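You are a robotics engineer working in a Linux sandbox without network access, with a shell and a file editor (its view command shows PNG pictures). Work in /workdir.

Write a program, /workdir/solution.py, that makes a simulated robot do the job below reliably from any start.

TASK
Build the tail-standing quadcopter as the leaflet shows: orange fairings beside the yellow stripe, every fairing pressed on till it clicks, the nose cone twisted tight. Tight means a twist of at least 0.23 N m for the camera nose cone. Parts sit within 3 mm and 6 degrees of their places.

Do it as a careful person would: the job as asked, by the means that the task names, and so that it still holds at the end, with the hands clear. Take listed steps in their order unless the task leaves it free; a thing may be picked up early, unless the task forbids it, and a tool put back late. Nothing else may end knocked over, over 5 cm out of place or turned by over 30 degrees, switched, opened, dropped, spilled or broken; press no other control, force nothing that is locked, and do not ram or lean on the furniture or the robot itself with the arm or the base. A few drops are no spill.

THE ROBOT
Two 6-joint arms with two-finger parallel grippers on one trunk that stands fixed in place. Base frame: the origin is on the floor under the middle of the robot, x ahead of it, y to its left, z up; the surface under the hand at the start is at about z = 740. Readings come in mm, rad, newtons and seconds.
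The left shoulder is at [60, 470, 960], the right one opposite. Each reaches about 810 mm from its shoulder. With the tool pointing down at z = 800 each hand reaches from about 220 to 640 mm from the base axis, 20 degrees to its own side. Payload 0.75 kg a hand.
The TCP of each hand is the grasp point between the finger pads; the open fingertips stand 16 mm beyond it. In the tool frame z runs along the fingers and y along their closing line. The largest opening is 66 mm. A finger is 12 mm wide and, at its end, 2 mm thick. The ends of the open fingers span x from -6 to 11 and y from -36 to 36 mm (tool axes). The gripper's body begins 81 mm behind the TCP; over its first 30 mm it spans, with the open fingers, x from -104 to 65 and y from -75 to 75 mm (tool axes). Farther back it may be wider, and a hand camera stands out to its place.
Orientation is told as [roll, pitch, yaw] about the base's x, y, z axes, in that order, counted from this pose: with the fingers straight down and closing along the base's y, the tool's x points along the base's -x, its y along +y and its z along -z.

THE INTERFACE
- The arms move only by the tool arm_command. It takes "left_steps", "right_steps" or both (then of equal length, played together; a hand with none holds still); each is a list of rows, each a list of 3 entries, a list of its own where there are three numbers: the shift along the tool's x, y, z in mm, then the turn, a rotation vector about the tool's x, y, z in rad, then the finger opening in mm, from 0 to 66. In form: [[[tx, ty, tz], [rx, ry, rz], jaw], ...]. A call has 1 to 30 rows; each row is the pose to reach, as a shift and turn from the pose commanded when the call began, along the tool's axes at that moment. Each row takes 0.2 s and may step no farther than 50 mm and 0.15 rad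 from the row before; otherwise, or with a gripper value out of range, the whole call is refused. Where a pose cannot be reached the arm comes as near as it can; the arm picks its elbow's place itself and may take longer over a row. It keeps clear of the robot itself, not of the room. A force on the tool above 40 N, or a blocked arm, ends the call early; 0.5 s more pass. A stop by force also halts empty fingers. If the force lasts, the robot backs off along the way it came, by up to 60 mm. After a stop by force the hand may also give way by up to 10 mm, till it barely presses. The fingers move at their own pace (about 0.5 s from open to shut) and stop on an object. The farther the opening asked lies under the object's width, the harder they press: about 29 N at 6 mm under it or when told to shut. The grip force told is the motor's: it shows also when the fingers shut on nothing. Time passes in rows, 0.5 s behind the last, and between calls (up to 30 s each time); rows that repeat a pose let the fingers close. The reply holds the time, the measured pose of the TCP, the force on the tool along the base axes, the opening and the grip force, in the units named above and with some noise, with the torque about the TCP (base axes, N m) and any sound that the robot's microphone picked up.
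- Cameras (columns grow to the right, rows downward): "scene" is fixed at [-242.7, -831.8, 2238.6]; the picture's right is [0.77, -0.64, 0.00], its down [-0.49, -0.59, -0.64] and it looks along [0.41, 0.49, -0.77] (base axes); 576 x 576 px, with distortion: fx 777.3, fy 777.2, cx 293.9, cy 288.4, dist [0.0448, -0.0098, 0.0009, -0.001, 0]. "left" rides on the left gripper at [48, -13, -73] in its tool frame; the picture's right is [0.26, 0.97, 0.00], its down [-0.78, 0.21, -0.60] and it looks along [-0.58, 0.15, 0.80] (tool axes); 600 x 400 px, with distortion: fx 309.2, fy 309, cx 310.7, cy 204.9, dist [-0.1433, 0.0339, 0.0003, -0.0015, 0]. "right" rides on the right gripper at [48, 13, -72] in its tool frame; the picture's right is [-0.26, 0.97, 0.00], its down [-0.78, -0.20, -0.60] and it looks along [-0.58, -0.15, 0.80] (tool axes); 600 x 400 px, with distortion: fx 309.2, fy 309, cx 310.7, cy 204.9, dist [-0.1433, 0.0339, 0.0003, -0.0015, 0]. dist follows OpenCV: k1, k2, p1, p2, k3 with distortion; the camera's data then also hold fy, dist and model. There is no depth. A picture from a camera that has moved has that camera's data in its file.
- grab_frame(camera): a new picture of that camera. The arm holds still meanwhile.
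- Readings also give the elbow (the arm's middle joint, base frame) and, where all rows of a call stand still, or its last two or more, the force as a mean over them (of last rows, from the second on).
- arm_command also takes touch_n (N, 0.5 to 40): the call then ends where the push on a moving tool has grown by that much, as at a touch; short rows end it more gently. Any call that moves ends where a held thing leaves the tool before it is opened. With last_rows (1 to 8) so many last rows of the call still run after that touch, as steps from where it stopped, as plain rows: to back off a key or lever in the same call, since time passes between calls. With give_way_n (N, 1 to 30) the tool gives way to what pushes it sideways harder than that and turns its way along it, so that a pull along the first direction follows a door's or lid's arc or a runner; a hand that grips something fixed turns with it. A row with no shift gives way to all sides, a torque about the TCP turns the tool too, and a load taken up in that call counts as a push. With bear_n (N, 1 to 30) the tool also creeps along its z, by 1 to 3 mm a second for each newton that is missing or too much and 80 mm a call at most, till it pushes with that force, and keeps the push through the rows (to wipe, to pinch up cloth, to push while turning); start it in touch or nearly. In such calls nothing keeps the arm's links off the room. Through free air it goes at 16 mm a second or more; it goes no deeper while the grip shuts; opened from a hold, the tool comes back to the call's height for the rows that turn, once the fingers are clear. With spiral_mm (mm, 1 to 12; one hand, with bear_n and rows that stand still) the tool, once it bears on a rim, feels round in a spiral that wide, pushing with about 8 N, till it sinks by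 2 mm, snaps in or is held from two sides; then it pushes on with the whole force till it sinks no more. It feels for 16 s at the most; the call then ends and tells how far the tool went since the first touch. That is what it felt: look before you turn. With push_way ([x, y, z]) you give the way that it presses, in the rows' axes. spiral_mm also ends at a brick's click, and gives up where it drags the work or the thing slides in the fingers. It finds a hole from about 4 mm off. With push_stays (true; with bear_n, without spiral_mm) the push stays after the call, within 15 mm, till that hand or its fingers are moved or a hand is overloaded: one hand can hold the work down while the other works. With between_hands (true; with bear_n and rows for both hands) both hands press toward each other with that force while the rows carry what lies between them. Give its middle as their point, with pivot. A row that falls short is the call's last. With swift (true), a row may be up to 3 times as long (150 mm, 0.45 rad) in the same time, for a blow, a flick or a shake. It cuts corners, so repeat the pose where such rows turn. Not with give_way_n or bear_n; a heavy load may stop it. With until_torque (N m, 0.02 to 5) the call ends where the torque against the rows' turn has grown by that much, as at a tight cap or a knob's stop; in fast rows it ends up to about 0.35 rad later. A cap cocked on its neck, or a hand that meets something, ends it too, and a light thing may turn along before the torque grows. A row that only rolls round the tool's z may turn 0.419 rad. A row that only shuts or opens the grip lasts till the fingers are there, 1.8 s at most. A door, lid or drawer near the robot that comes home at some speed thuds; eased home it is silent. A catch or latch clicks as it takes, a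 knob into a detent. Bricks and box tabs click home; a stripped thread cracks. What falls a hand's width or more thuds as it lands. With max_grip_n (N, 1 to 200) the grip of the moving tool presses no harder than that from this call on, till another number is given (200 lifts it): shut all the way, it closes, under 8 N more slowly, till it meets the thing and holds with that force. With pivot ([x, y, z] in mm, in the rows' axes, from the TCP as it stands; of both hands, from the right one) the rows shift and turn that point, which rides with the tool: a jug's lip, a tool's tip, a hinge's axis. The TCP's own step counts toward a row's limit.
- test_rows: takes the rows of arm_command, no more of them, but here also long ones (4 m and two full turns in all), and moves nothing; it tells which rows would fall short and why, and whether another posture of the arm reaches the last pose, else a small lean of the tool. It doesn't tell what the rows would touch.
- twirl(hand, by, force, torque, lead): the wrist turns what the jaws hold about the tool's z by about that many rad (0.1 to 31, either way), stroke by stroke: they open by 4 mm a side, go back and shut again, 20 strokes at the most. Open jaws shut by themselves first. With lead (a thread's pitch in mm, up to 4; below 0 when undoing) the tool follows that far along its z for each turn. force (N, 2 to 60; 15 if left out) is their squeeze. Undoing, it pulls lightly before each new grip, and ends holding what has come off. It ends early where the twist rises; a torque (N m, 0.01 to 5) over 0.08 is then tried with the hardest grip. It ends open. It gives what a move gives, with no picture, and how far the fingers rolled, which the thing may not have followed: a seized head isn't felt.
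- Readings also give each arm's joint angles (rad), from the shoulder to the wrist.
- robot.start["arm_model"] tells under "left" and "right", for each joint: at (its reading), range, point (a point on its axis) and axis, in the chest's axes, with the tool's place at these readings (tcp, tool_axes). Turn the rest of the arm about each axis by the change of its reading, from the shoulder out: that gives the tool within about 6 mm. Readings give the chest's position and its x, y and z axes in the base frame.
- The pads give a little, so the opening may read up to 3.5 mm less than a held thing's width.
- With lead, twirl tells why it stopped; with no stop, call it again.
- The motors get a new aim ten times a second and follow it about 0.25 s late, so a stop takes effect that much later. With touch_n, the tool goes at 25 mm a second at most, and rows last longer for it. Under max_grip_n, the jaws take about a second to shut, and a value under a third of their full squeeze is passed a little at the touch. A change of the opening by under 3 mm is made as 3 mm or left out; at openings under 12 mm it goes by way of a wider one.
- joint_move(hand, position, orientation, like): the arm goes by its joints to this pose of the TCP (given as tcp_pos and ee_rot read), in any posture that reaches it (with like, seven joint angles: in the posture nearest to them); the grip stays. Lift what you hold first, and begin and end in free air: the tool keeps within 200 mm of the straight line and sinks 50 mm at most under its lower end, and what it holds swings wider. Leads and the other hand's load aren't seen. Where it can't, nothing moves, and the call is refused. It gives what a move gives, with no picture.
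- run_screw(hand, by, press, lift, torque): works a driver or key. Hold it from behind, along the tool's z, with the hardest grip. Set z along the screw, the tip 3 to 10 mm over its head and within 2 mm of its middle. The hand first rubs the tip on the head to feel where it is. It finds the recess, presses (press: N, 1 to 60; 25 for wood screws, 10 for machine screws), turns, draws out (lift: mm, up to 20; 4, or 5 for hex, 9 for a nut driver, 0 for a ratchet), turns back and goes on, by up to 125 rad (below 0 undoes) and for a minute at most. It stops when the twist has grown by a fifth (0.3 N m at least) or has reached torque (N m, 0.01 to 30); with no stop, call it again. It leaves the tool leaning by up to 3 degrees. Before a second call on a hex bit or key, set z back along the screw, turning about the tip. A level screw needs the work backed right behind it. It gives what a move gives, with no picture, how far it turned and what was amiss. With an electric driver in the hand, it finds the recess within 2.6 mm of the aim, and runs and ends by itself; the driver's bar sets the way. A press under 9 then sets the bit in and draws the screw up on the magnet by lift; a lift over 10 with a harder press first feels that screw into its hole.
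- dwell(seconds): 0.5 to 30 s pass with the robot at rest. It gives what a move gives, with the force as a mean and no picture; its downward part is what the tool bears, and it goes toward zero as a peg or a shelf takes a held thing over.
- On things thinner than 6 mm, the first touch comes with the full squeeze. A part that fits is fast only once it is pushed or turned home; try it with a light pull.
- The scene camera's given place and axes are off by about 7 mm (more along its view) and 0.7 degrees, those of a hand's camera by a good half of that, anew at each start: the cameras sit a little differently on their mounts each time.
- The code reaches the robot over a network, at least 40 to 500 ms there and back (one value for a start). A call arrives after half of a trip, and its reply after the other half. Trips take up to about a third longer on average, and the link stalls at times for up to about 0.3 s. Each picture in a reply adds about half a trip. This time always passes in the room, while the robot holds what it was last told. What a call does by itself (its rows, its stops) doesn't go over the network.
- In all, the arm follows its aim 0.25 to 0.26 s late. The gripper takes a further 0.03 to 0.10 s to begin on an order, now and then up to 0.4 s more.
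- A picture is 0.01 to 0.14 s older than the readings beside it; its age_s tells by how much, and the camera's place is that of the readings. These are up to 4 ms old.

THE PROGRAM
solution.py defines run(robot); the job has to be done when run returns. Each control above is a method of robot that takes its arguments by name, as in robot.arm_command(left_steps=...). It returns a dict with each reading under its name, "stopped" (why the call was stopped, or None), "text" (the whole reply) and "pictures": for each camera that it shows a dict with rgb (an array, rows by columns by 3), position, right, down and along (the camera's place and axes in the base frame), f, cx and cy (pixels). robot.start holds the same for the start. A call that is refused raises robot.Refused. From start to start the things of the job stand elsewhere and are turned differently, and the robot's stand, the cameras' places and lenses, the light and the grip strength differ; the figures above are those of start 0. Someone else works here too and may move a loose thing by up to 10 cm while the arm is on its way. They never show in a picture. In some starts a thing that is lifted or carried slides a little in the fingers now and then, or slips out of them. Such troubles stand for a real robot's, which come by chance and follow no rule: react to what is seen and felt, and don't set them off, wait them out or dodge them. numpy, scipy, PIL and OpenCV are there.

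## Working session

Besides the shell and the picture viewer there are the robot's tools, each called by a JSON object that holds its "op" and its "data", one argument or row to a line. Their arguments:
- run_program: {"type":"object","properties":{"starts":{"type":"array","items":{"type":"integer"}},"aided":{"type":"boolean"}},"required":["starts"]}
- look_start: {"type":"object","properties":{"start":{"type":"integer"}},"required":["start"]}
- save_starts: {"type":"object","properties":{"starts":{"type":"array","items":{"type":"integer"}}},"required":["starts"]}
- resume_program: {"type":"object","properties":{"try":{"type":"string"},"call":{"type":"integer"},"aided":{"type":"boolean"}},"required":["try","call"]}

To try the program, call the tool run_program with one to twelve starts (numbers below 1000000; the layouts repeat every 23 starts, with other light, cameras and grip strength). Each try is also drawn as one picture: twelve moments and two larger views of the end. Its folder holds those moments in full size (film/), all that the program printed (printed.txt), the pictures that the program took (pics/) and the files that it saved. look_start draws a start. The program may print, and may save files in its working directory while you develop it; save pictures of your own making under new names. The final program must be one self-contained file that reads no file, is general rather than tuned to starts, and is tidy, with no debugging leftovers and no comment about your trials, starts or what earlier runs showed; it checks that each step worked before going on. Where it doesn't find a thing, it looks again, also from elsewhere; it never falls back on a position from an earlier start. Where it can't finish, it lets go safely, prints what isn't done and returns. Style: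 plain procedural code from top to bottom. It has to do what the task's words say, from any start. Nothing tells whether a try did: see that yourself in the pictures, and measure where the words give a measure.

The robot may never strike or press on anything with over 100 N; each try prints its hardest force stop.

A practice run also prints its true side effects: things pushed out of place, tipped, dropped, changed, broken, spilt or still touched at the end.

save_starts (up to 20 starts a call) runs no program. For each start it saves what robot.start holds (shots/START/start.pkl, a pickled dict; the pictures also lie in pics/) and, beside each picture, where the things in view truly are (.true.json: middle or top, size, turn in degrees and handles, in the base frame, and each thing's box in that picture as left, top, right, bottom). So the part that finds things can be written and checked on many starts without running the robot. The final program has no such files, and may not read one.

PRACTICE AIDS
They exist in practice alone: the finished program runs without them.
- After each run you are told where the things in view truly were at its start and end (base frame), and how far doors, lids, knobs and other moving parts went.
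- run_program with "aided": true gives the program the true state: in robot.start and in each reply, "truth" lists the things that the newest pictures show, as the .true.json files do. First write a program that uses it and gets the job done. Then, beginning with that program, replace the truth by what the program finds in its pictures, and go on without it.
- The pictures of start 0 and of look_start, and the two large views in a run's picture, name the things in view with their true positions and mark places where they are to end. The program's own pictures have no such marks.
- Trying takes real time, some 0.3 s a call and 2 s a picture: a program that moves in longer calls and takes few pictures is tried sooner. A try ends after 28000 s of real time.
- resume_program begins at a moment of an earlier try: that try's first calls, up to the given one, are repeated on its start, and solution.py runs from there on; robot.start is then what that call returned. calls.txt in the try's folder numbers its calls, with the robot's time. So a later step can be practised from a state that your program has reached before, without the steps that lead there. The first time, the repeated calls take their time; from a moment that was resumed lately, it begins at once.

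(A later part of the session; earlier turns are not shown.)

```bash
cd /workdir && cat src/full.py src/dbg.py src/head.py src/arm.py src/hand.py src/calib.py
```

```text
class Late(Exception): pass
_play = play
def play(*a, **k):
    if world['reply']['clock'] > CAP: raise Late
    return _play(*a, **k)
CAP = 2400
@guarded
def run(robot):
    try:
        if not get_ready(Spy(robot)): return print('not ready')
        stage()
        print('undone', build())
        park('left'); park('right')
    except Late: print('late', len(open_steps()))

import pickle, time, copy, os, sys
np.set_printoptions(suppress=True, precision=2, linewidth=200)
LOG = dict(calls=[], pics=[]); T0 = time.time()
def slim(r): return {k: v for k, v in r.items() if k not in ('pictures', 'arm_model')}
class Spy:
    def __init__(s, robot, n0=0):
        s.r = robot; s.start = robot.start; s.Refused = robot.Refused; s.n = n0; s.truth = robot.start.get('truth')
    def __getattr__(s, name):
        f = getattr(s.r, name)
        def call(**kw):
            s.n += 1
            if LOG['pics'] and 'after' not in LOG['pics'][-1]: LOG['pics'][-1]['after'] = snapshot(True)
            t0 = time.time(); r = f(**kw); LOG['t_' + name] = LOG.get('t_' + name, 0) + time.time() - t0
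            if r.get('truth'): s.truth = r['truth']
            e = dict(n=s.n, name=name, kw={k: v for k, v in kw.items() if 'steps' not in k}, r=slim(r), tag=LOG.get('tag', ''),
                     aim={h: arms[h]['aim'].copy() for h in arms if 'aim' in arms[h]})
            LOG['calls'].append(e)
            if name == 'grab_frame':
                c = kw['camera']
                LOG['pics'].append(dict(n=s.n, tag=LOG.get('tag', ''), cam=c, r=r, state=slim(world['reply']), snap=snapshot(True)))
            else:
                ex = [l for l in r['text'].split('\n') if not l.startswith(('left_', 'right_', 'chest', 'clock', 'stop')) and 'joints allow' not in l]
                if ex or r['stopped']: note('!!', (r['stopped'] or '')[:110], ' | '.join(ex)[:220])
            return r
        return call
def snapshot(light=False):
    memo = {id(t['view']): 0 for t in world.get('things', []) + [a['held'] for a in arms.values() if a['held']] if 'view' in t}
    return copy.deepcopy(({k: v for k, v in world.items() if k not in ('robot', 'reply') and not (light and k in ('sightings', 'scene'))}, arms), memo)
def checkpoint(name):
    pickle.dump((world['robot'].n, snapshot()), open(f'cp_{name}.pkl', 'wb')); print('CP', name, world['robot'].n)
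def restore(robot, path, call=None):
    import glob
    n, (w, a) = pickle.load(open(glob.glob('/workdir/runs/' + path)[0], 'rb'))
    world.clear(); world.update(w); arms.update(a); world['robot'] = Spy(robot, call or n)
    if 'left_tcp_pos' in robot.start: take_readings(robot.start)
    else: take_readings(world['robot'].dwell(seconds=0.5))
def dump():
    print('real', int(time.time() - T0), {k[2:]: int(v) for k, v in LOG.items() if k.startswith('t_')})
    open('notes.txt', 'w').write(''.join('%d %s\n' % (n, ' '.join(fmt(x) for x in a)) for n, a in LOG.get('notes', [])))
    pickle.dump(LOG['pics'], open('log.pkl', 'wb')); pickle.dump(LOG['calls'], open('calls.pkl', 'wb'))
def tag(t): LOG['tag'] = t
def truth(name):
    t = world['robot'].truth
    t = t['things'] if isinstance(t, dict) and 'things' in t else t
    return [x for x in t if x['name'] == name]
D = np.radians
def guarded(f):
    def run(robot):
        try: f(robot)
        except Exception:
            import traceback; print(traceback.format_exc()[-1200:])
        dump()
    return run
def note(*a):
    LOG.setdefault('notes', []).append((getattr(world.get('robot'), 'n', 0), copy.deepcopy(a)))
def fmt(x):
    if isinstance(x, (float, np.floating)): return '%.2f' % x
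    if isinstance(x, (np.ndarray, list)): return '[' + ' '.join(('%.1f' if abs(v) > 0.25 else '%.2f') % v for v in x) + ']'
    if isinstance(x, tuple) and len(x) == 16: return '%.0f,%.0f,%.0f,z%.1f' % (x[3], x[7], np.degrees(np.arctan2(x[4], x[0])), x[10])
    if isinstance(x, tuple): return '(' + ','.join(fmt(v) for v in x) + ')'
    return str(x)
def stage():
    take_readings(world['robot'].dwell(seconds=0.5))
    pickle.dump((world['robot'].n, snapshot()), open(f"cp_{world['robot'].n}.pkl", 'wb')); note('CP', len(open_steps()), 'open', world['reply']['clock'])
import itertools

import cv2
import numpy as np
from scipy.spatial import ConvexHull
from scipy.spatial.distance import cdist
from scipy.spatial.transform import Rotation



# ---------------------------------------------------------------- the arms and their errors

HANDS = ('left', 'right')
TABLE_HEIGHT = 740.0
DOWN = np.diag([-1.0, 1.0, -1.0])
UPPER_ARM, FOREARM, HAND_LENGTH, ELBOW_OFFSET = 305.85, 300.0, 199.75, 0.19595
JOINT_SIGNS = {'left': np.array([-1, 1, 1, -1, 1, -1]), 'right': np.ones(6)}
JOINT_LOW = np.array([-2.0, -1.6, 0.0, -2.95, 0.12, -2.95])
JOINT_HIGH = np.array([2.0, 1.215, 2.9, 2.95, 2.15, 2.95])
# Per arm: offsets of the six joints, shift and turn of its base, shift and turn of its camera on the mount.
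ARM_ERRORS = np.r_[0.025, 0.008, 0.008, 0.06, 0.03, 0.04, [5, 5, 2], [0.007] * 3, [3] * 3, [0.006] * 3]

# How far the joints give, in rad per N m, and how far an aim must lead to move them when they bear no load.
GIVE = np.array([0.005, 0.003, 0.003, 0.010, 0.008, 0.015])
STICTION = np.array([0.0036, 0.0028, 0.0028, 0.002, 0.002, 0.004])

world = {}
arms = {}


def other(hand):
    return HANDS[1 - HANDS.index(hand)]


def chain(hand, q, errors=np.zeros(18)):
    """Tool pose, joint axes and points on them, for joint readings q and the given errors of the arm."""
    q = q + errors[:6]
    shoulder = arms[hand]['shoulder'] + errors[6:9]
    base = turn(errors[9:12]) @ Rz(q[0])
    forearm = base @ Ry(q[1] + q[2])
    rolled = forearm @ Rz(q[3])
    R = rolled @ Ry(q[4]) @ Rz(q[5])
    elbow = shoulder + base @ Ry(q[1] + ELBOW_OFFSET)[:, 2] * UPPER_ARM
    wrist = elbow + forearm[:, 2] * FOREARM
    axes = np.array([base[:, 2], base[:, 1], base[:, 1], forearm[:, 2], rolled[:, 1], R[:, 2]])
    return pose(wrist + R[:, 2] * HAND_LENGTH, R), axes, np.array([shoulder, shoulder, elbow, wrist, wrist, wrist])


def turn_slopes(axes, points, place):
    """Nudges of a pose at place, one column for a unit turn about each axis."""
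    return np.vstack([np.cross(axes, place - points).T, axes.T])


def tool_at(hand, q):
    return chain(hand, q, arms[hand]['errors'])[0]


def tool_pose(hand):
    return tool_at(hand, arms[hand]['q'])


def camera_mount(hand):
    return nudged(arms[hand]['mount'], arms[hand]['errors'][12:])


def camera_slopes(hand, q, place):
    """Nudges of a pose at place that rides with the camera, one column for each error of the arm."""
    tool, axes, points = chain(hand, q, arms[hand]['errors'])
    eye = (tool @ camera_mount(hand))[:3, 3]
    shifts = np.eye(6)[:, :3]
    return np.hstack([turn_slopes(axes, points, place), shifts, turn_slopes(np.eye(3), points[0], place),
                      shifts @ tool[:3, :3], turn_slopes(tool[:3, :3].T, eye, place)])


def joints_for(hand, T, reach=601.0):
    """Joint readings that put the true tool at T, or None."""
    errors = arms[hand]['errors']
    T = inv(pose(arms[hand]['shoulder'] + errors[6:9], turn(errors[9:12]))) @ T
    wrist = T[:3, 3] - HAND_LENGTH * T[:3, 2]
    span = np.linalg.norm(wrist)
    if not 200 < span < reach:
        return None
    bend = np.arccos((span ** 2 - UPPER_ARM ** 2 - FOREARM ** 2) / (2 * UPPER_ARM * FOREARM))
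    rise = np.arctan2(np.hypot(*wrist[:2]), wrist[2]) - np.arctan2(FOREARM * np.sin(bend), UPPER_ARM + FOREARM * np.cos(bend))
    base = np.arctan2(wrist[1], wrist[0])
    M = (Rz(base) @ Ry(rise + bend)).T @ T[:3, :3]
    q = np.array([base, rise - ELBOW_OFFSET, bend + ELBOW_OFFSET, np.arctan2(M[1, 2], M[0, 2]),
                  np.arccos(np.clip(M[2, 2], -1, 1)), np.arctan2(M[2, 1], -M[2, 0])]) - errors[:6]
    return q if np.all((q > JOINT_LOW) & (q < JOINT_HIGH)) else None


def leaning(heading, lean, roll=0.0):
    """Tool axes with the fingers leaning from the vertical toward the heading."""
    return Rz(heading) @ Ry(-lean) @ DOWN @ Rz(roll)


def read_pose(hand, reply):
    return pose(reply[hand + '_tcp_pos'], Rotation.from_euler('xyz', reply[hand + '_ee_rot']).as_matrix() @ DOWN)


def take_readings(reply):
    """Keep the reply; the coarse joint readings are sharpened by the finer reading of the tool's pose."""
    world['reply'] = reply
    scale = np.repeat([1 / 0.12, 1 / 0.001], 3)
    for hand in HANDS:
        q = np.delete(reply[hand + '_joint angles'], 2) * JOINT_SIGNS[hand]
        T, axes, points = chain(hand, q)
        J = turn_slopes(axes, points, T[:3, 3]) * scale[:, None]
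        arms[hand]['q'] = q + np.linalg.solve(J.T @ J + np.eye(6) / 0.0015 ** 2, J.T @ (gap(read_pose(hand, reply), T) * scale))
        arms[hand]['width'] = reply[hand + '_gripper_width']
    return reply


def begin(robot):
    start = robot.start
    world.clear()
    world.update(robot=robot, sightings=[], things=[], heard='', ready=False, slack=0.0, entered=set())
    world['jig'] = world['first_jig'] = pose((0, 0, TABLE_HEIGHT))
    for hand in HANDS:
        arms[hand] = dict(shoulder=np.round(np.add(start['chest position'], start['arm_model'][hand]['point'][1])),
                          mount=inv(read_pose(hand, start)) @ make_view(start['pictures'][hand])['told'],
                          errors=np.zeros(18), jaw=66.0, held=None, adrift=True)
    take_readings(start)
    for hand in HANDS:
        arms[hand]['aim'] = arms[hand]['q'].copy()


# ---------------------------------------------------------------- moving

def rows_between(hand, first, last, pace):
    """Joint vectors from first to last, so close that each makes a row."""
    for count in itertools.count(1):
        path = [first + (last - first) * k / count for k in range(count + 1)]
        poses = [chain(hand, q)[0] for q in path]
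        steps = np.array([gap(b, a) for a, b in zip(poses, poses[1:])])
        longest = max(np.linalg.norm(steps[:, :3], axis=1).max() / pace, np.linalg.norm(steps[:, 3:], axis=1).max() / 0.14)
        if longest <= 1 and np.abs(last - first).max() / count < 0.2:
            return path[1:]


def play(hand, aims, pace=45.0, hold=0):
    """Lead the arm's aim through these joint vectors. Tells whether all rows ran."""
    arm = arms[hand]
    if arm['adrift']:
        settle(hand)
    path = [q for a, b in zip([arm['aim']] + list(aims), aims) for q in rows_between(hand, a, b, pace)]
    path += path[-1:] * hold
    for first in range(0, len(path), 28):
        part = path[first:first + 28]
        back = inv(chain(hand, arm['aim'])[0])
        steps = [back @ chain(hand, q)[0] for q in part]
        rows = [[S[:3, 3].tolist(), turn_of(S[:3, :3]).tolist(), float(arm['jaw'])] for S in steps]
        reply = take_readings(world['robot'].arm_command(**{hand + '_steps': rows}))
        world['heard'] += reply['text'].partition('heard')[2]
        arm['aim'] = part[-1]
        if reply['stopped'] or 'approached as far as' in reply['text']:
            arm.update(aim=arm['q'] + dead_band(hand, arm['q'])[0], adrift=True)
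            return False
    return True


def settle(hand):
    """Make the arm's aim known again after a call that ended early: a move by the joints sets it outright."""
    arm, robot = arms[hand], world['robot']
    arm.update(aim=arm['q'] + dead_band(hand, arm['q'])[0], adrift=False)
    T = chain(hand, arm['aim'])[0]
    try:
        take_readings(robot.joint_move(hand=hand, position=T[:3, 3].tolist(),
                                       orientation=Rotation.from_matrix(T[:3, :3] @ DOWN).as_euler('xyz').tolist(),
                                       like=np.insert(arm['aim'] * JOINT_SIGNS[hand], 2, 0).tolist()))
    except robot.Refused:
        arm['aim'] = arm['q'].copy()


def dead_band(hand, q):
    """Middle and half width of the range of aims, counted from q, in which sag and friction keep the joints at q."""
    tool, axes, points = chain(hand, q)
    loads = ((7.85, (points[0] + points[2]) / 2, 2), (7.16, (points[2] + points[3]) / 2, 3), (7.06, apply(tool, [-15, 0, -105]), 6))
    torque = sum(-weight / 1000 * turn_slopes(axes, points, place)[2] * (np.arange(6) < joints) for weight, place, joints in loads)
    return -GIVE * torque, STICTION + 0.0015 * np.abs(torque)


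def aims_for(hand, path, start):
    """Aims that lead the joints along the path by as much as sag and friction hold them back."""
    aims, at = [], start
    for q in path:
        way = np.sign(q - at) * (np.abs(q - at) > 0.0006)
        middle, half = dead_band(hand, q)
        aims.append(q + middle + way * half)
        at = np.where(way != 0, q, at)
    return aims


def drive(hand, path, pace=45.0, hold=1):
    return play(hand, aims_for(hand, path, arms[hand]['q']), pace, hold)


def within_reach(hand, T, reach=602.0):
    """T, drawn level toward the shoulder as far as the arm's length demands."""
    wrist = T[:3, 3] - HAND_LENGTH * T[:3, 2] - arms[hand]['shoulder'] - arms[hand]['errors'][6:9]
    excess = np.hypot(*wrist[:2]) - np.sqrt(max(reach ** 2 - wrist[2] ** 2, 0))
    return pose(-max(excess, 0) * unit(wrist * [1, 1, 0])) @ T


def straight(hand, first, last, step=12.0):
    """Joint vectors along the straight way between two tool poses, or None where part of it is out of reach."""
    way = gap(last, first)
    count = int(max(np.linalg.norm(way[:3]) / step, np.linalg.norm(way[3:]) / 0.1)) + 1
    path = [joints_for(hand, within_reach(hand, nudged(first, way * k / count), 603.5), 604.0) for k in range(1, count + 1)]
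    return None if any(q is None for q in path) else path


def glide(hand, goal, step=12.0, hold=1):
    path = straight(hand, tool_pose(hand), goal, step)
    return path is not None and drive(hand, path, hold=hold)


def hover(hand, goal, point, good, tries, rise=10.0):
    """Come down onto the goal over and over, each time allowing for the last miss, till a point of the tool misses it
    by so little that good(miss, tries so far) holds. Tells whether it came near.

    Every joint arrives moving, and the same way each time, so that its friction acts alike."""
    arm = arms[hand]
    q, over = joints_for(hand, goal, 604.0), joints_for(hand, within_reach(hand, raised(goal, rise), 604.0), 604.5)
    if q is None or over is None:
        return False
    tool, axes, points = chain(hand, q, arm['errors'])
    J = turn_slopes(axes, points, apply(tool, point))
    back = np.where(np.linalg.solve(J, np.eye(6)[2]) < 0, -1, 1) * np.maximum(np.abs(over - q), [0.005, 0.005, 0.006, 0.012, 0.012, 0.012])
    aims = aims_for(hand, [over] + [q + share * back for share in (1, 0.6, 0.35, 0.15, 0)], q)
    trim = np.zeros(6)
    for k in range(tries):
        if not play(hand, [aims[n] + trim for n in (0, 0, 1, 1, 2, 3, 4, 5)], hold=2):
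            return False
        miss = apply(tool_pose(hand), point) - apply(goal, point)
        if good(miss, k):
            break
        trim -= J[:3].T @ np.linalg.solve(J[:3] @ J[:3].T + 30.0 ** 2 * np.eye(3), np.clip(miss, -3, 3) * [0.6, 0.6, 0.4])
    note('hover', k + 1, miss)
    return np.hypot(*miss[:2]) < 3 and miss[2] < 6


def ease(hand, shift):
    """Go on by a small shift from where the tool is, keeping the lead that the joints have."""
    arm = arms[hand]
    start = tool_pose(hand)
    path = straight(hand, start, pose(shift) @ start, 2.0)
    return path is not None and play(hand, [q + arm['aim'] - arm['q'] for q in path], hold=1)


def bear(hand, force, point, base, rows=3):
    """Push down on a point of the tool with a force in N, by leading the aim beyond base as far as the joints give."""
    arm = arms[hand]
    tool, axes, points = chain(hand, arm['q'])
    aim = base - GIVE * turn_slopes(axes, points, apply(tool, point))[2] * force / 1000
    return play(hand, [arm['aim'] + (aim - arm['aim']) * (k + 1) / rows for k in range(rows)], hold=2)


def relax(hand):
    """Take back whatever lead or push the aim has, so that the tool stays where it is when the fingers open."""
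    return play(hand, [arms[hand]['q'] + dead_band(hand, arms[hand]['q'])[0]], hold=1)


def set_jaw(hand, opening):
    arms[hand]['jaw'] = opening
    return play(hand, [arms[hand]['aim']], hold=3)


# ---------------------------------------------------------------- the gripper's shape

def finger_shape(side):
    """One finger in tool axes, with the inner face of its tip at y = 0."""
    shape = new_shape()
    sections = ((-1.2, 7.8, 0, 2.4, 16.7), (-13.8, 14.8, 3.3, 16.5, -17), (-20.8, 19, 5.4, 23.5, -35), (-27, 22, 7.5, 26.5, -50))
    blade = [(x, y, z) for x0, x1, y0, y1, z in sections for x in (x0, x1) for y in (y0, y1)]
    knuckle = [(18.3 + 9.6 * np.cos(a), y, -49.7 + 9.6 * np.sin(a)) for a in np.arange(12) * np.pi / 6 for y in (7, 26.5)]
    root = list(itertools.product((-38, 16), (7, 29), (-80, -46)))
    for corners in (blade, knuckle, root):
        add_hull(shape, np.array(corners) * [1, side, 1])
    return shape


FINGERS = {side: finger_shape(side) for side in (-1, 1)}


def fingers_of(hand):
    return [(FINGERS[side], tool_pose(hand) @ pose((0, side * arms[hand]['width'] / 2, 0))) for side in (-1, 1)]


def finger_free(hand, view):
    """The part of a hand camera's picture that its own fingers leave free."""
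    doubt = np.sqrt(np.diag(world['spread'])[18 * HANDS.index(hand):][12:15].max())
    return cv2.distanceTransform(1 - cover(view, fingers_of(hand)), cv2.DIST_L2, 3) > 3 + 7 * doubt


FINGER_BALLS = np.array([(x, y, z, r) for xs, y, z, r in (
    ((1, 5.5), 1.5, 14.5, 2.2), ((-1, 3, 7), 3, 9, 3.2), ((-3, 2, 7), 5, 2, 4.5), ((-5, 1, 7), 7.3, -7, 5.8),
    ((-7, 0.5, 8), 10, -17, 7.5), ((-10, 0, 9), 13, -30, 9.5), ((-16, 0, 17), 17, -47, 11.5), ((-8, 11), 17, -65, 14)) for x in xs])
PALM_BALLS = np.array([(x, y, -92, 17) for x in (-3, 11) for y in range(-60, 61, 20)]
                      + [(x, y, -82, 14) for x in (35, 52) for y in (-14, 0, 14)]
                      + [(-83, y, -115, 32) for y in (-8, 8)] + [(-45, 0, -118, 22), (-8, 0, -125, 34), (-5, 0, -160, 38), (0, 0, -200, 42)])


# The room that is wanted around each sphere of the two fingers, the palm and the arm.
MARGINS = np.repeat([6.0, 15.0, 30.0], [2 * len(FINGER_BALLS), len(PALM_BALLS), 12])
TRUNK = new_shape()
add_hull(TRUNK, list(itertools.product((-300, 200), (-700, 700), (600, 845))))


def balls_of(hand, q, width):
    """Spheres (x, y, z, radius) that cover the gripper and the arm."""
    tool, _, points = chain(hand, q, arms[hand]['errors'])
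    finger = FINGER_BALLS + [0, width / 2, 0, 0]
    balls = np.vstack([finger, finger * [1, -1, 1, 1], PALM_BALLS])
    balls[:, :3] = apply(tool, balls[:, :3])
    share = np.linspace(0.15, 1, 6)[:, None]
    links = [np.c_[points[a] + share * (points[b] - points[a]), np.full(6, radius)] for a, b, radius in ((3, 2, 42), (2, 1, 60))]
    return np.vstack([balls] + links)


def balls_in(shape, T):
    """Points at the middles and corners of a body's hulls, as spheres without size."""
    points = np.vstack([np.vstack([corners[::len(corners) // 24 + 1], middle]) for _, middle, _, corners in shape['hulls']])
    return np.c_[apply(T, points), np.zeros(len(points))]


def solids_of(bodies):
    """The planes, middles and radii of the bodies' hulls, in the base frame."""
    hulls = [(planes @ inv(T), apply(T, middle), radius) for shape, T in bodies for planes, middle, radius, _ in shape['hulls']]
    planes, middles, radii = zip(*hulls)
    return planes, np.array(middles), np.array(radii)


def gaps(balls, solids, enough=30.0):
    """How far each sphere is from the nearest solid, or enough."""
    planes, middles, radii = solids
    least = np.full(len(balls), enough)
    for k in np.flatnonzero((cdist(balls[:, :3], middles) - balls[:, 3:] - radii < enough).any(0)):
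        least = np.minimum(least, (balls[:, :3] @ planes[k][:, :3].T + planes[k][:, 3]).max(1) - balls[:, 3])
    return least


# ---------------------------------------------------------------- looking, and learning the arms' errors

def look(camera):
    """A new picture, with the camera put where all that has been learned says that it is."""
    view = make_view(world['robot'].grab_frame(camera=camera)['pictures'][camera])
    view['camera'] = camera
    if camera in HANDS:
        view['q'] = arms[camera]['q'].copy()
        view['T'] = tool_pose(camera) @ camera_mount(camera)
        view['free'] = finger_free(camera, view)
    else:
        view['T'][:3, 3] += world['jig'][:3, 3] - world['first_jig'][:3, 3]
    for hand in HANDS:
        if arms[hand]['held']:
            arms[hand]['held']['T'] = tool_pose(hand) @ arms[hand]['held']['grip']
    return view


def jig_spread(hand, q):
    """Covariance of the jig's pose as this arm's camera will find it."""
    J = sighting_slopes(hand, q)
    return J @ world['spread'] @ J.T + spread_of(0.4, 0.003)


def sighting_slopes(hand, q):
    J = np.zeros((6, 40))
    J[:, 18 * HANDS.index(hand):][:, :18] = camera_slopes(hand, q, world['jig'][:3, 3])
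    J[:, 36:] = -np.eye(6)[:, [0, 1, 2, 5]]
    return J


def calibrate():
    """Fit the errors of both arms and the jig's place to all sightings of the jig."""
    prior = np.diag(1 / np.r_[ARM_ERRORS, ARM_ERRORS, 30, 30, 3, 0.2] ** 2)
    before = world['jig']
    for _ in range(3):
        x = np.r_[arms['left']['errors'], arms['right']['errors'], gap(world['jig'], world['first_jig'])[[0, 1, 2, 5]]]
        known, pull = prior.copy(), -prior @ x
        for hand, q, seen, weight in world['sightings']:
            misfit = gap(tool_at(hand, q) @ camera_mount(hand) @ seen, world['jig'])
            J = sighting_slopes(hand, q)
            trust = weight / (1 + misfit @ weight @ misfit / 60) if len(world['sightings']) > 10 else weight
            known += J.T @ trust @ J
            pull -= J.T @ trust @ misfit
        world['spread'] = np.linalg.inv(known)
        x = x + world['spread'] @ pull
        arms['left']['errors'], arms['right']['errors'] = x[:18], x[18:36]
        world['jig'] = nudged(world['first_jig'], np.r_[x[36:39], 0, 0, x[39]])
    for thing in world['things']:
        thing['T'] = pose((world['jig'] - before)[:3, 3]) @ thing['T']


def likely_poses(view, shape, T, spread, count):
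    """Poses drawn from the spread around T and slid across the picture to where the edges fit best."""
    _, points, _, normals = visible_edges(view, shape, T, [(shape, T)])
    pick = np.linspace(0, len(points) - 1, min(len(points), 200)).astype(int)
    points, normals = points[pick], normals[pick]
    middle = apply(T, points.mean(0))
    depth = apply(inv(view['T']), middle)[2]
    steps = np.arange(-10, 11, 2.5)
    shifts = np.stack(np.meshgrid(steps, steps), -1).reshape(-1, 1, 2)
    trials = []
    for step in np.random.default_rng(len(world['sightings'])).multivariate_normal(np.zeros(6), spread, count):
        score = edge_score(view, pixels_of(view, apply(nudged(T, step), points)) + shifts, normals, 2.5)
        step[:3] += view['T'][:3, :2] @ shifts[score.argmax(), 0] * depth / view['lens']['f']
        trials.append((score.max(), nudged(T, step)))
    return [T for _, T in sorted(trials, key=lambda trial: -trial[0])[:5]]


def sight_jig(view):
    """Find the jig in a hand camera's picture and learn from it. Tells whether it was seen well."""
    hand, jig = view['camera'], world['jig']
    spread = jig_spread(hand, view['q'])
    doubt = np.sqrt(np.trace(spread[:3, :3]))
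    starts = [jig] + (likely_poses(view, JIG, jig, 1.5 * spread, int(min(150 * doubt, 4000))) if doubt > 3 else [])
    fit = max((match([view], JIG, T, 4 * spread, (), (6, 5, 4, 3, 2, 1.5), jig) for T in starts), key=lambda fit: fit['count'])
    note('jig', hand, doubt, fit['share'], fit['count'])
    if fit['share'] < 0.55 or fit['count'] < 150:
        return False
    top = np.eye(6)
    top[:3, 3:] = np.cross([0, 0, 110], np.eye(3)).T
    noise = 6 * np.linalg.inv(fit['known'] + np.linalg.inv(spread_of(20, 0.2))) + top @ spread_of(0.2, 0.0008) @ top.T
    seen = inv(view['T']) @ fit['T']
    world['sightings'].append((hand, view['q'], seen, np.linalg.inv(noise)))
    calibrate()
    view['T'] = world['jig'] @ inv(seen)
    return True


def viewpoint(hand, target, heading, dip, distance, roll=0.0):
    """Tool pose from which the hand's camera looks at the target along the heading, dipping by this angle."""
    axes = Rz(heading) @ Ry(np.pi / 2 + dip) @ Rz(np.pi / 2 + roll)
    camera = pose(target - distance * axes[:, 2], axes @ Rx(-0.2))
    return camera @ inv(camera_mount(hand))
```

```bash
cd /workdir && cat src/plan.py && cat q22.py ed.py nt.sh
```

```text
# ---------------------------------------------------------------- where parts go, and how a hand gets them there

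TIP = np.array([3.3, 0, 13])
LOOK_BACK = 95.0
LEANS, WING_LEANS = (12, 24, 33, 40, 46, 51, 56, 62, 68), (0, 10, 20, 30, 38, 45, 51, 56, 61, 66)
RIGHTING_LEANS, SHIFTING_LEANS = (44, 50, 56, 62), (75, 90, 105, 120, 135)


def pinch(point, headings, leans, width, openings, cost=0.0, use='standing', short=0.0, rolls=None):
    """Grasps with the fingertips at a point of a part, or short of it; T is the tool's pose in the part's frame.

    width is what the jaws then read, and openings are the roomy and the tight one to come with.
    A grasp is of use for a 'standing' or a 'lying' part, or is a 'makeshift' that only gets a standing one into the open."""
    angles = itertools.product(headings, np.radians(leans), np.radians(rolls or ((0, 180) if use == 'lying' else (0,))))
    return [dict(T=pose(point - R @ (TIP + [0, 0, short]), R), point=np.array(point, float), width=width, openings=openings,
                 cost=cost, use=use) for R in itertools.starmap(leaning, angles)]


CONE_HEADINGS = np.arange(24) * np.pi / 12
FAIRING_GRASPS = (pinch((0, 0, 14), [0], LEANS, 33.6, (48, 41)) + pinch((0, 0, 23), [0], LEANS, 33.6, (48, 41), 1)
                  + pinch((0, 0, 24), [0, np.pi / 48], range(33, 46, 3), 33.6, (46, 40), 3, 'makeshift', rolls=(-35, -25, 25, 35))
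                  + pinch((0, 0, 15), [0], RIGHTING_LEANS + SHIFTING_LEANS, 33.6, (52, 44), use='lying'))
GRASPS = dict(
    wing=(pinch((24, 0, 26), [0, np.pi], WING_LEANS, 11.4, (32, 21)) + pinch((20, 0, 37), [0, np.pi], WING_LEANS, 11.4, (32, 21), 0.4)
          + pinch((26.9, 3, 24), [-QUARTER_TURN], RIGHTING_LEANS + (75, 90), 52.5, (66, 62), use='lying')
          + pinch((26.9, -3, 24), [QUARTER_TURN], RIGHTING_LEANS + (75, 90), 52.5, (66, 62), use='lying')),
    motor=(pinch((0, 0, 13), [0], LEANS, 12.3, (24, 20))
           + pinch((0, 0, 13), [0], RIGHTING_LEANS + (68,), 12.3, (36, 24), use='lying', rolls=(0,))
           + pinch((0, 0, 13), [0], RIGHTING_LEANS, 12.3, (36, 24), 6, 'lying', rolls=(180,))
           + pinch((0, 0, -11), [0], SHIFTING_LEANS, 20.5, (42, 32), use='lying')),
    orange=FAIRING_GRASPS,
    white=FAIRING_GRASPS,
    battery=(pinch((0, 0, 58), [0], LEANS, 26.8, (46, 39)) + pinch((0, 0, 66), [0], LEANS, 26.8, (46, 39), 1)
             + pinch((0, 0, 58), [-0.3, 0.3], LEANS, 26.8, (46, 39), 3, 'makeshift')
             + pinch((0, 0, 66), [-0.3, 0.3], LEANS, 26.8, (46, 39), 4, 'makeshift')
             + pinch((0, 0, 45), [0], RIGHTING_LEANS + SHIFTING_LEANS, 26.8, (46, 39), use='lying')),
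    cone=(pinch((0, 0, 22), CONE_HEADINGS, LEANS, 54.5, (66, 62)) + pinch((0, 0, 33), CONE_HEADINGS, LEANS, 54.5, (66, 62), 1)
          + pinch((0, 0, 43), CONE_HEADINGS, LEANS, 53.5, (66, 62), 3, 'makeshift')
          + pinch((0, 0, 43), CONE_HEADINGS, LEANS[-4:], 52.0, (66, 62), 5, 'makeshift', short=7)
          + pinch((0, 0, 26), [np.pi], RIGHTING_LEANS + (68,) + SHIFTING_LEANS, 54.5, (66, 62), use='lying')))
# The point of each part that leads into its seat.
FEET = dict(dict.fromkeys(GRASPS, (0, 0, 0)), wing=(2.1, 0, 0), motor=(0, 0, MOTOR_FOOT))
# For each sort of seat, in mm above a part's place there: where its foot meets the rim, how far down it must
# come to be surely in, and how far down it must be led before it may be let go.
SEATS = dict(slot=(71, 58, 50), ring=(22.4, 18, 13), stand=(22.4, 18, 10), cap=(FLANGE_TOP, 2.8, 0), bay=(56, 52, 25), nose=(6, 4.4, 3),
             table=(0, 0, 0))
# And the height at which it may be moved sideways over the seat and what stands up from that.
CLEAR_HEIGHTS = dict(slot=83, ring=40, stand=40, cap=27, bay=68, nose=34, table=15)
BEARERS = dict(ring='slot', cap='ring')


def table_seat(T):
    return 'table', tuple(T.flat)


def seat_pose(seat):
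    """Where a part ends in a seat."""
    sort, k = seat
    if sort == 'table':
        return np.reshape(k, (4, 4))
    if sort == 'stand':
        return bearer_of(seat)['T'] @ pose((STAND_SEATS[k], 0, STAND_HEIGHT))
    if sort == 'ring':
        return levelled(bearer_of(seat)['T'] @ pose((RING_PLACE, 0, RING_HEIGHT)))
    if sort == 'cap':
        return levelled(bearer_of(seat)['T'])
    if sort == 'slot':
        return world['fuselage'] @ pose(R=Rz(DIAGONALS[k])) @ pose((RAIL_PLACE, 0, SLOT_FLOOR))
    if sort == 'bay':
        return world['fuselage'] @ pose((0, 0, BAY_FLOOR), Rz(DIAGONALS[0]))
    return world['fuselage'] @ pose((0, 0, SHOULDER_RING), Rz(QUARTER_TURN))


def steps():
    """The leaflet's steps as (kind, seat); within each step the seats far from the robot come first."""
    far_first = sorted(range(4), key=lambda k: -(Rz(world['stripe'] + DIAGONALS[k])[:2, 0] @ [1, 0.1]))
    return ([('wing', ('slot', k)) for k in far_first] + [('motor', ('ring', k)) for k in far_first]
            + [('orange' if np.cos(DIAGONALS[k]) < 0 else 'white', ('cap', k)) for k in far_first]
            + [('battery', ('bay', 0)), ('cone', ('nose', 0))])


def bearer_of(seat):
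    """The thing that a seat is part of, unless that is the fuselage or the table."""
    if seat[0] == 'stand':
        return next(iter(things_of('stand')), None)
    return thing_at(BEARERS[seat[0]], seat[1]) if seat[0] in BEARERS else None


def seat_exists(seat):
    return bearer_of(seat) is not None or seat[0] not in ('stand', *BEARERS)


def vacant_seats(kind):
    """The seats for a kind of part that exist by now and are empty."""
    seats = [('stand', k) for k in range(4) if kind == 'motor']
    seats += [seat for part, seat in steps() if part == kind] if world['ready'] else []
    return [seat for seat in seats if seat_exists(seat) and not thing_at(*seat)]


def holds_for(kind, use, leans=None):
    """Holds (hand, number of the grasp) of one use, if wanted only those that lean within a range of degrees."""
    low, high = leans or (0, 180)
    return [(hand, number) for hand in HANDS for number, grasp in enumerate(GRASPS[kind])
            if grasp['use'] == use and low - 1 < np.degrees(np.arccos(-grasp['T'][2, 2])) < high + 1]


def backed(T, distance):
    """A tool pose drawn back along the fingers; a hand that leans far over its camera is righted a little on the way."""
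    lean = np.arccos(np.clip(-T[2, 2], -1, 1)) * (T[2, 0] < 0)
    return T @ pose((0, 0, -distance), Ry(0.45 * max(lean - 0.45, 0) * distance / LOOK_BACK))


def strain(q):
    """How awkward a posture is: nearly stretched, with a straight wrist, or much twisted."""
    beyond = np.maximum([0.75 - q[2], 0.55 - q[4], q[4] - 1.9, abs(q[3]) - 1.1, abs(q[5]) - 1.5], 0)
    return ((beyond / [0.22, 0.22, 0.2, 1.0, 1.0]) ** 2).sum()


def crowding(hand, q, opening, solids, slack=0.0):
    """How tight the room around the hand is; endless where it might touch."""
    balls = balls_of(hand, q, opening)
    room = (np.minimum(gaps(balls, solids), balls[:, 2] - balls[:, 3] - world['jig'][2, 3] + 0.2 * MARGINS) + slack + world['slack']) / MARGINS
    fingers = 2 * len(FINGER_BALLS)
    lack = np.maximum([1 - room[:fingers].min(), 1 - room[fingers:].min()], 0)
    return np.inf if lack.max() > 0.75 else 4 * (lack ** 2).sum()


def station_cost(hand, tool, rise, opening, width, solids, limit=np.inf, slack=0.0):
    """The cost of opening and shutting the fingers at a tool pose that the hand reaches along them or from rise mm above."""
    reach = 602.0 + 0.7 * min(slack + world['slack'], 2)
    q = joints_for(hand, tool, reach)
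    over = None if q is None else joints_for(hand, raised(tool, rise), reach + 0.5)
    if over is None:
        return np.inf
    cost = max(strain(q), strain(over)) + 0.7 * (1 + tool[2, 2]) + 6 * tool[2, 1] ** 2
    if cost < limit:
        cost += max(crowding(hand, q, jaws, solids, slack) for jaws in (opening, width))
    for distance in (25, 55, LOOK_BACK):
        q = joints_for(hand, backed(tool, distance), reach) if cost < limit else None
        if q is None:
            return np.inf
        cost += 0.3 * crowding(hand, q, opening, solids, slack)
    return cost


def best_station(hand, kind, T, grasp, rise, solids, tight, slack=0.0):
    """The best way to have a part at T in this grasp: its cost, the turn of the part about its axis, and the jaws' opening."""
    spins = np.arange(0, FULL - 0.01, KINDS[kind]['period'] or np.pi / 24)
    tools = T @ np.array([pose(R=Rz(spin)) for spin in spins]) @ grasp['T']
    spans = np.linalg.norm(tools[:, :3, 3] - HAND_LENGTH * tools[:, :3, 2] - arms[hand]['shoulder'], axis=1)
    best = np.inf, 0.0, 66
    for k in np.argsort(spans):
        if spans[k] < 620 and tools[k, 2, 2] < -0.3 and abs(tools[k, 2, 1]) < 0.42:
            for opening, extra in zip(grasp['openings'], (0, tight)):
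                if extra < best[0]:
                    cost = station_cost(hand, tools[k], rise, opening, grasp['width'], solids, best[0] - extra, slack)
                    best = min(best, (cost + extra, spins[k], opening))
    return best


def stations(kind, T, rise, holds, solids, tight=1.0):
    """The best station for each of the holds that will do for a part at T."""
    found = {}
    for hand, number in holds:
        if np.linalg.norm(T[:3, 3] - arms[hand]['shoulder']) < 850:
            cost, spin, opening = best_station(hand, kind, T, GRASPS[kind][number], rise + 10, solids, tight)
            if cost < np.inf:
                found[hand, number] = cost + GRASPS[kind][number]['cost'], spin, opening
    return found


def placings(kind, seat, holds, solids, tight=1.0):
    """The stations for letting a part go in a seat."""
    free = SEATS[seat[0]][2]
    return stations(kind, raised(seat_pose(seat), free), CLEAR_HEIGHTS[seat[0]] - 10 - free, holds, solids, tight)


def depth_of(thing):
    """How far a part must rise to be out of its seat."""
    return max(SEATS[thing['seat'][0]][0] - gap(thing['T'], seat_pose(thing['seat']))[2], 0) if thing['seat'] else 0


def least_cost(options):
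    return min(options.values(), default=(np.inf,))[0]


def surroundings(*left_out, more=()):
    return solids_of(bodies_but(*left_out) + [(TRUNK, pose())] + list(more))


def pickings(thing, solids):
    """The stations for picking a part up; holds that failed on it cost more."""
    kind, found = thing['kind'], {}
    for use in ('lying',) if is_lying(thing['T']) else ('standing', 'makeshift'):
        if least_cost(found) > 3:
            found.update(stations(kind, thing['T'], depth_of(thing), holds_for(kind, use), solids))
    return {hold: (cost + 0.5 * len(thing['misses']) + thing['misses'].count(hold), *rest) for hold, (cost, *rest) in found.items()}


def stopovers(kind, rest, solids):
    """Free seats in which a part may wait, upright or in another rest, each with a cost for nearness to other things."""
    if kind == 'motor' and rest is None:
        return [(seat, 0.0) for seat in vacant_seats(kind)]
    period = KINDS[kind]['period'] if rest is None else FULL
    found = []
    for x, y in itertools.product(range(295, 600, 55), range(-480, 481, 60)):
        for yaw in np.arange(0, period - 0.01, np.pi / 6) if period else [0.0]:
            T = pose((x, y, world['jig'][2, 3]), Rz(yaw)) @ (pose() if rest is None else rest)
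            room = gaps(balls_in(KINDS[kind]['shape'], T), solids, 70.0).min()
            if room > 22:
                found.append((table_seat(T), ((70 - room) / 45) ** 2))
    return found


def cheapest(options, count):
    """The cheapest few holds of each hand."""
    ranked = sorted(options, key=options.get)
    return [hold for hand in HANDS for hold in [hold for hold in ranked if hold[0] == hand][:count]]


def move_of(cost, thing, hold, station, seat):
    grasp = GRASPS[thing['kind']][hold[1]]
    grasp = dict(grasp, T=pose(R=Rz(station[1])) @ grasp['T'])
    return dict(cost=cost, thing=thing, hold=hold, hand=hold[0], grasp=grasp, opening=station[2], seat=seat)


def cheapest_move(moves):
    return min(filter(None, moves), key=lambda move: move['cost'], default=None)


def plan_stopover(thing, picking, onward, rest=None, future=()):
    """The best move to a stopover from which one of the onward holds, each with its further cost, can take the part."""
    kind, solids, later = thing['kind'], surroundings(thing), surroundings(thing, more=future)
    first, best = cheapest(picking, 4), None
    for stop, nearness in sorted(stopovers(kind, rest, later) if picking else [], key=lambda entry: entry[1]):
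        limit = best['cost'] - 0.1 - least_cost(picking) - nearness if best else np.inf
        holds = [hold for hold in onward if onward[hold] < limit]
        taking = stations(kind, seat_pose(stop), SEATS[stop[0]][0], holds, later)
        further = min((cost + onward[hold] for hold, (cost, _, _) in taking.items()), default=np.inf)
        if further < limit and np.abs(gap(seat_pose(stop), thing['T']) / [20, 20, 20, 0.2, 0.2, 0.2]).max() > 1:
            putting = placings(kind, stop, first, solids)
            best = cheapest_move([best] + [move_of(picking[hold][0] + cost + nearness + further, thing, hold, picking[hold], stop)
                                           for hold, (cost, _, _) in putting.items()])
    return best


def plan_move(things, seat, placing):
    """The next move that brings one of the standing things toward the seat: straight there, or to a stopover first."""
    picks = [(thing, pickings(thing, surroundings(thing))) for thing in things]
    best = cheapest_move(move_of(station[0] + placing[hold][0], thing, hold, station, seat)
                         for thing, picking in picks for hold, station in picking.items() if hold in placing)
    thing, picking = min(picks, key=lambda pick: least_cost(pick[1]))
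    if least_cost(picking) + least_cost(placing) + 2.5 < (best['cost'] if best else np.inf):
        detour = plan_stopover(thing, picking, {hold: placing[hold][0] + 2.5 for hold in cheapest(placing, 3)})
        best = cheapest_move([best, detour and detour['seat'] != seat and detour])
    return best


def finished_shapes():
    """The wings and fairings as they will stand on the fuselage."""
    wings = [seat_pose(('slot', k)) for k in range(4)]
    return [(WING, T) for T in wings] + [(FAIRING, T @ pose((RING_PLACE, 0, RING_HEIGHT))) for T in wings]


def loose_parts():
    return [thing for thing in things_of(*GRASPS) if thing['seat'] is None]


def plan_opening(thing, picking):
    """A move that stands a part up in the open or, if it lies awkwardly for that, lays it down better."""
    kind, future = thing['kind'], finished_shapes()
    easy = [hold for hold in holds_for(kind, 'standing', (30, 33)) if GRASPS[kind][hold[1]]['cost'] == 0]
    easy = dict.fromkeys(easy[::len(easy) // 8 + 1], 0.0)
    if not is_lying(thing['T']):
        return plan_stopover(thing, picking, easy, None, future)
    righting = holds_for(kind, 'lying', (0, 68))
    move = plan_stopover(thing, {hold: picking[hold] for hold in righting if hold in picking}, easy, None, future)
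    if move is None or move['cost'] > 7:
        flattest = max(KINDS[kind]['rests'], key=lambda rest: rest[2, :2] @ thing['T'][2, :2] - abs(rest[2, 2]))
        move = cheapest_move([move, plan_stopover(thing, picking, dict.fromkeys(holds_for(kind, 'lying', (56, 56)), 4.0), flattest, future)])
    return move


def plan_clearing(thing):
    """A move that sets a part in the open or, where no hand gets at it, the neighbour that is most in the way."""
    picking = pickings(thing, surroundings(thing))
    moves = [plan_opening(thing, picking)]
    if moves[0] is None or least_cost(picking) > 4:
        neighbours = [near for near in loose_parts() if near is not thing and np.linalg.norm((near['T'] - thing['T'])[:3, 3]) < 170]
        gains = [(least_cost(pickings(thing, surroundings(thing, near))), np.linalg.norm((near['T'] - thing['T'])[:3, 3]), k)
                 for k, near in enumerate(neighbours)]
        for cost, _, k in sorted(gains):
            if moves[0] is None or cost < least_cost(picking) - 2:
                move = plan_opening(neighbours[k], pickings(neighbours[k], surroundings(neighbours[k])))
                if move:
                    return move
    return moves[0]


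def shut_in_part():
    """A part that can hardly be picked up once the wings stand on the fuselage, the one that is easiest now."""
    costs = []
    for thing in loose_parts():
        if thing['kind'] != 'wing':
            later = least_cost(pickings(thing, surroundings(thing, more=finished_shapes())))
            now = least_cost(pickings(thing, surroundings(thing))) if later > 2.5 else later
            if later == np.inf or later > now + 1.5:
                costs.append((now, thing))
    return min(costs, key=lambda entry: entry[0], default=(0, None))[1]


# ---------------------------------------------------------------- travelling

def moving_balls(hand, q):
    """Spheres for the arm and for what it holds."""
    arm = arms[hand]
    balls = balls_of(hand, q, max(arm['jaw'], arm['width']))
    held = arm['held']
    return np.vstack([balls, balls_in(KINDS[held['kind']]['shape'], tool_at(hand, q) @ held['grip'])]) if held else balls


def ascent(hand, q, floor):
    """Joint vectors that lead up from q till the hand and its load are above the floor."""
    balls, T = moving_balls(hand, q), tool_at(hand, q)
    height = floor - (balls[:, 2] - balls[:, 3]).min()
    return straight(hand, T, within_reach(hand, raised(T, height), 600.0), 25.0) if height > 3 else []


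def travel(hand, goal):
    """Go up, across and down to a joint vector, no higher than is needed to pass over everything."""
    arm, table = arms[hand], world['jig'][2, 3]
    solids = surroundings(arm['held'])
    apart = balls_of(other(hand), arms[other(hand)]['q'], 66)
    best = 0.0, None
    for floor in (100, 165, 220, 290):
        up, down = ascent(hand, arm['q'], table + floor), ascent(hand, goal, table + floor)
        if up is None or down is None:
            continue
        first, last = ([arm['q']] + up)[-1], ([goal] + down)[-1]
        across = np.linspace(first, last, int(np.abs(last - first).max() / 0.04) + 2)
        room = min([30.0] + [5 * gaps(moving_balls(hand, q), solids).min() for q in up + down])
        for k, q in enumerate(across):
            balls = moving_balls(hand, q)
            spare = min(gaps(balls, solids).min(), (balls[:, 2] - balls[:, 3]).min() - table - 70,
                        (cdist(balls[:, :3], apart[:, :3]) - balls[:, 3:] - apart[:, 3]).min())
            room = min(room, spare * (2 if k in (0, len(across) - 1) else 1))
        if room > best[0]:
            best = room, up + [first, last] + down[::-1] + [goal]
        if room > 20:
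            break
    note('travel', floor, best[0])
    return best[1] is not None and drive(hand, best[1], 35.0 if arm['held'] else 45.0)


def rest_posture(hand, eye):
    """A posture beside the table in which the arm hides least of it from the eye."""
    rays = unit(table_grid(50) - eye)

    def shade(q):
        balls = balls_of(hand, q, 66)
        return (np.linalg.norm(np.cross(rays[:, None], balls[:, :3] - eye), axis=2) < balls[:, 3] + 15).any(1).sum() + abs(q[0])

    side = np.sign(arms[hand]['shoulder'][1])
    return min((np.array([side * swing, tilt, 2.15, 0, 1.3, 0]) for swing in (0.3, 0.6, 0.9, 1.2) for tilt in (-0.75, -0.45)), key=shade)


def park(hand):
    return np.abs(arms[hand]['q'] - arms[hand]['rest']).max() < 0.1 or travel(hand, arms[hand]['rest'])
# statistics of the slid search in regard_held
from dv import *
import glob
def trial(e):
    h=e['cam']; v=view_of(e); thing=arms[h]['held']; tool=tool_pose(h)
    for k in HANDS:
        if arms[k]['held']: arms[k]['held']['T']=tool_pose(k)@arms[k]['held']['grip']
    shape,grip=KINDS[thing['kind']]['shape'],thing['grip']; local=dict(v,T=inv(tool)@v['T'])
    held=[t for t in world['things'] if t['seat']==('hand',h)]
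    others=[(b,inv(tool)@T) for b,T in bodies_but(*held)]
    spread=spread_about(TIP,grip,[1.5,0.6,1.5,0.015,0.05,0.015])
    best=match([local],shape,grip,spread,others,(9,7,5,4,3,2,1.5))
    if best['share']>=0.85*thing['clear']: return None
    slid=[match([local],shape,s,spread,others,(6,4,3,2,1.5)) for s in slid_poses(local,shape,grip,others)]
    alt=max(slid,key=lambda f:f['count']*f['share']) if slid else best
    return thing,best,alt,grip
def mv(T,grip):
    G=T@inv(grip); return '%.1f/%.2f'%(np.linalg.norm(apply(G,TIP)-TIP),turn_of(G[:3,:3])[1])
if __name__=='__main__':
  for run in sorted(os.path.basename(d) for a in sys.argv[1:] for d in glob.glob('runs/'+a+'*') if os.path.exists(d+'/log.pkl')):
    N={int(l.split()[0]) for l in open('runs/%s/notes.txt'%run) if l.split()[1]=='held' and l.split()[2]!='up'}
    for e in load(run):
        if e['n'] in N:
            r=trial(e)
            if r:
                t,b,a,g=r
                if a['count']>1.2*b['count']+10: print(run,e['n'],t['kind'],'clear %.2f'%t['clear'],'prim %.2f %d %s'%(b['share'],b['count'],mv(b['T'],g)),'alt %.2f %d %s'%(a['share'],a['count'],mv(a['T'],g)),flush=True)
def sub(path, old, new, count=1):
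    path = path if '/' in path or path == 'p1.py' else 'src/' + path
    s = open(path).read(); assert s.count(old) >= 1, (path, old); open(path, 'w').write(s.replace(old, new) if count == 0 else s.replace(old, new, count))
def func(path, name, new):
    import re
    path = 'src/' + path; s = open(path).read()
    m = re.search(r'^def %s\(.*?(?=^\S|\Z)' % name, s, re.S | re.M) if False else None
    lines = s.split('\n'); a = next(i for i, l in enumerate(lines) if l.startswith('def %s(' % name))
    b = next((i for i in range(a + 1, len(lines)) if lines[i][:1] not in ('', ' ')), len(lines))
    while lines[b - 1] == '': b -= 1
    if new: lines[a:b] = new.strip('\n').split('\n')
    else: lines[a:b + 2] = []
    open(path, 'w').write('\n'.join(lines))
#!/bin/bash
grep -v -e recheck -e 'travel' -e ' jig ' -e 'found scene' $(ls -d runs/$1*)/notes.txt | cut -c1-${2:-150}
```

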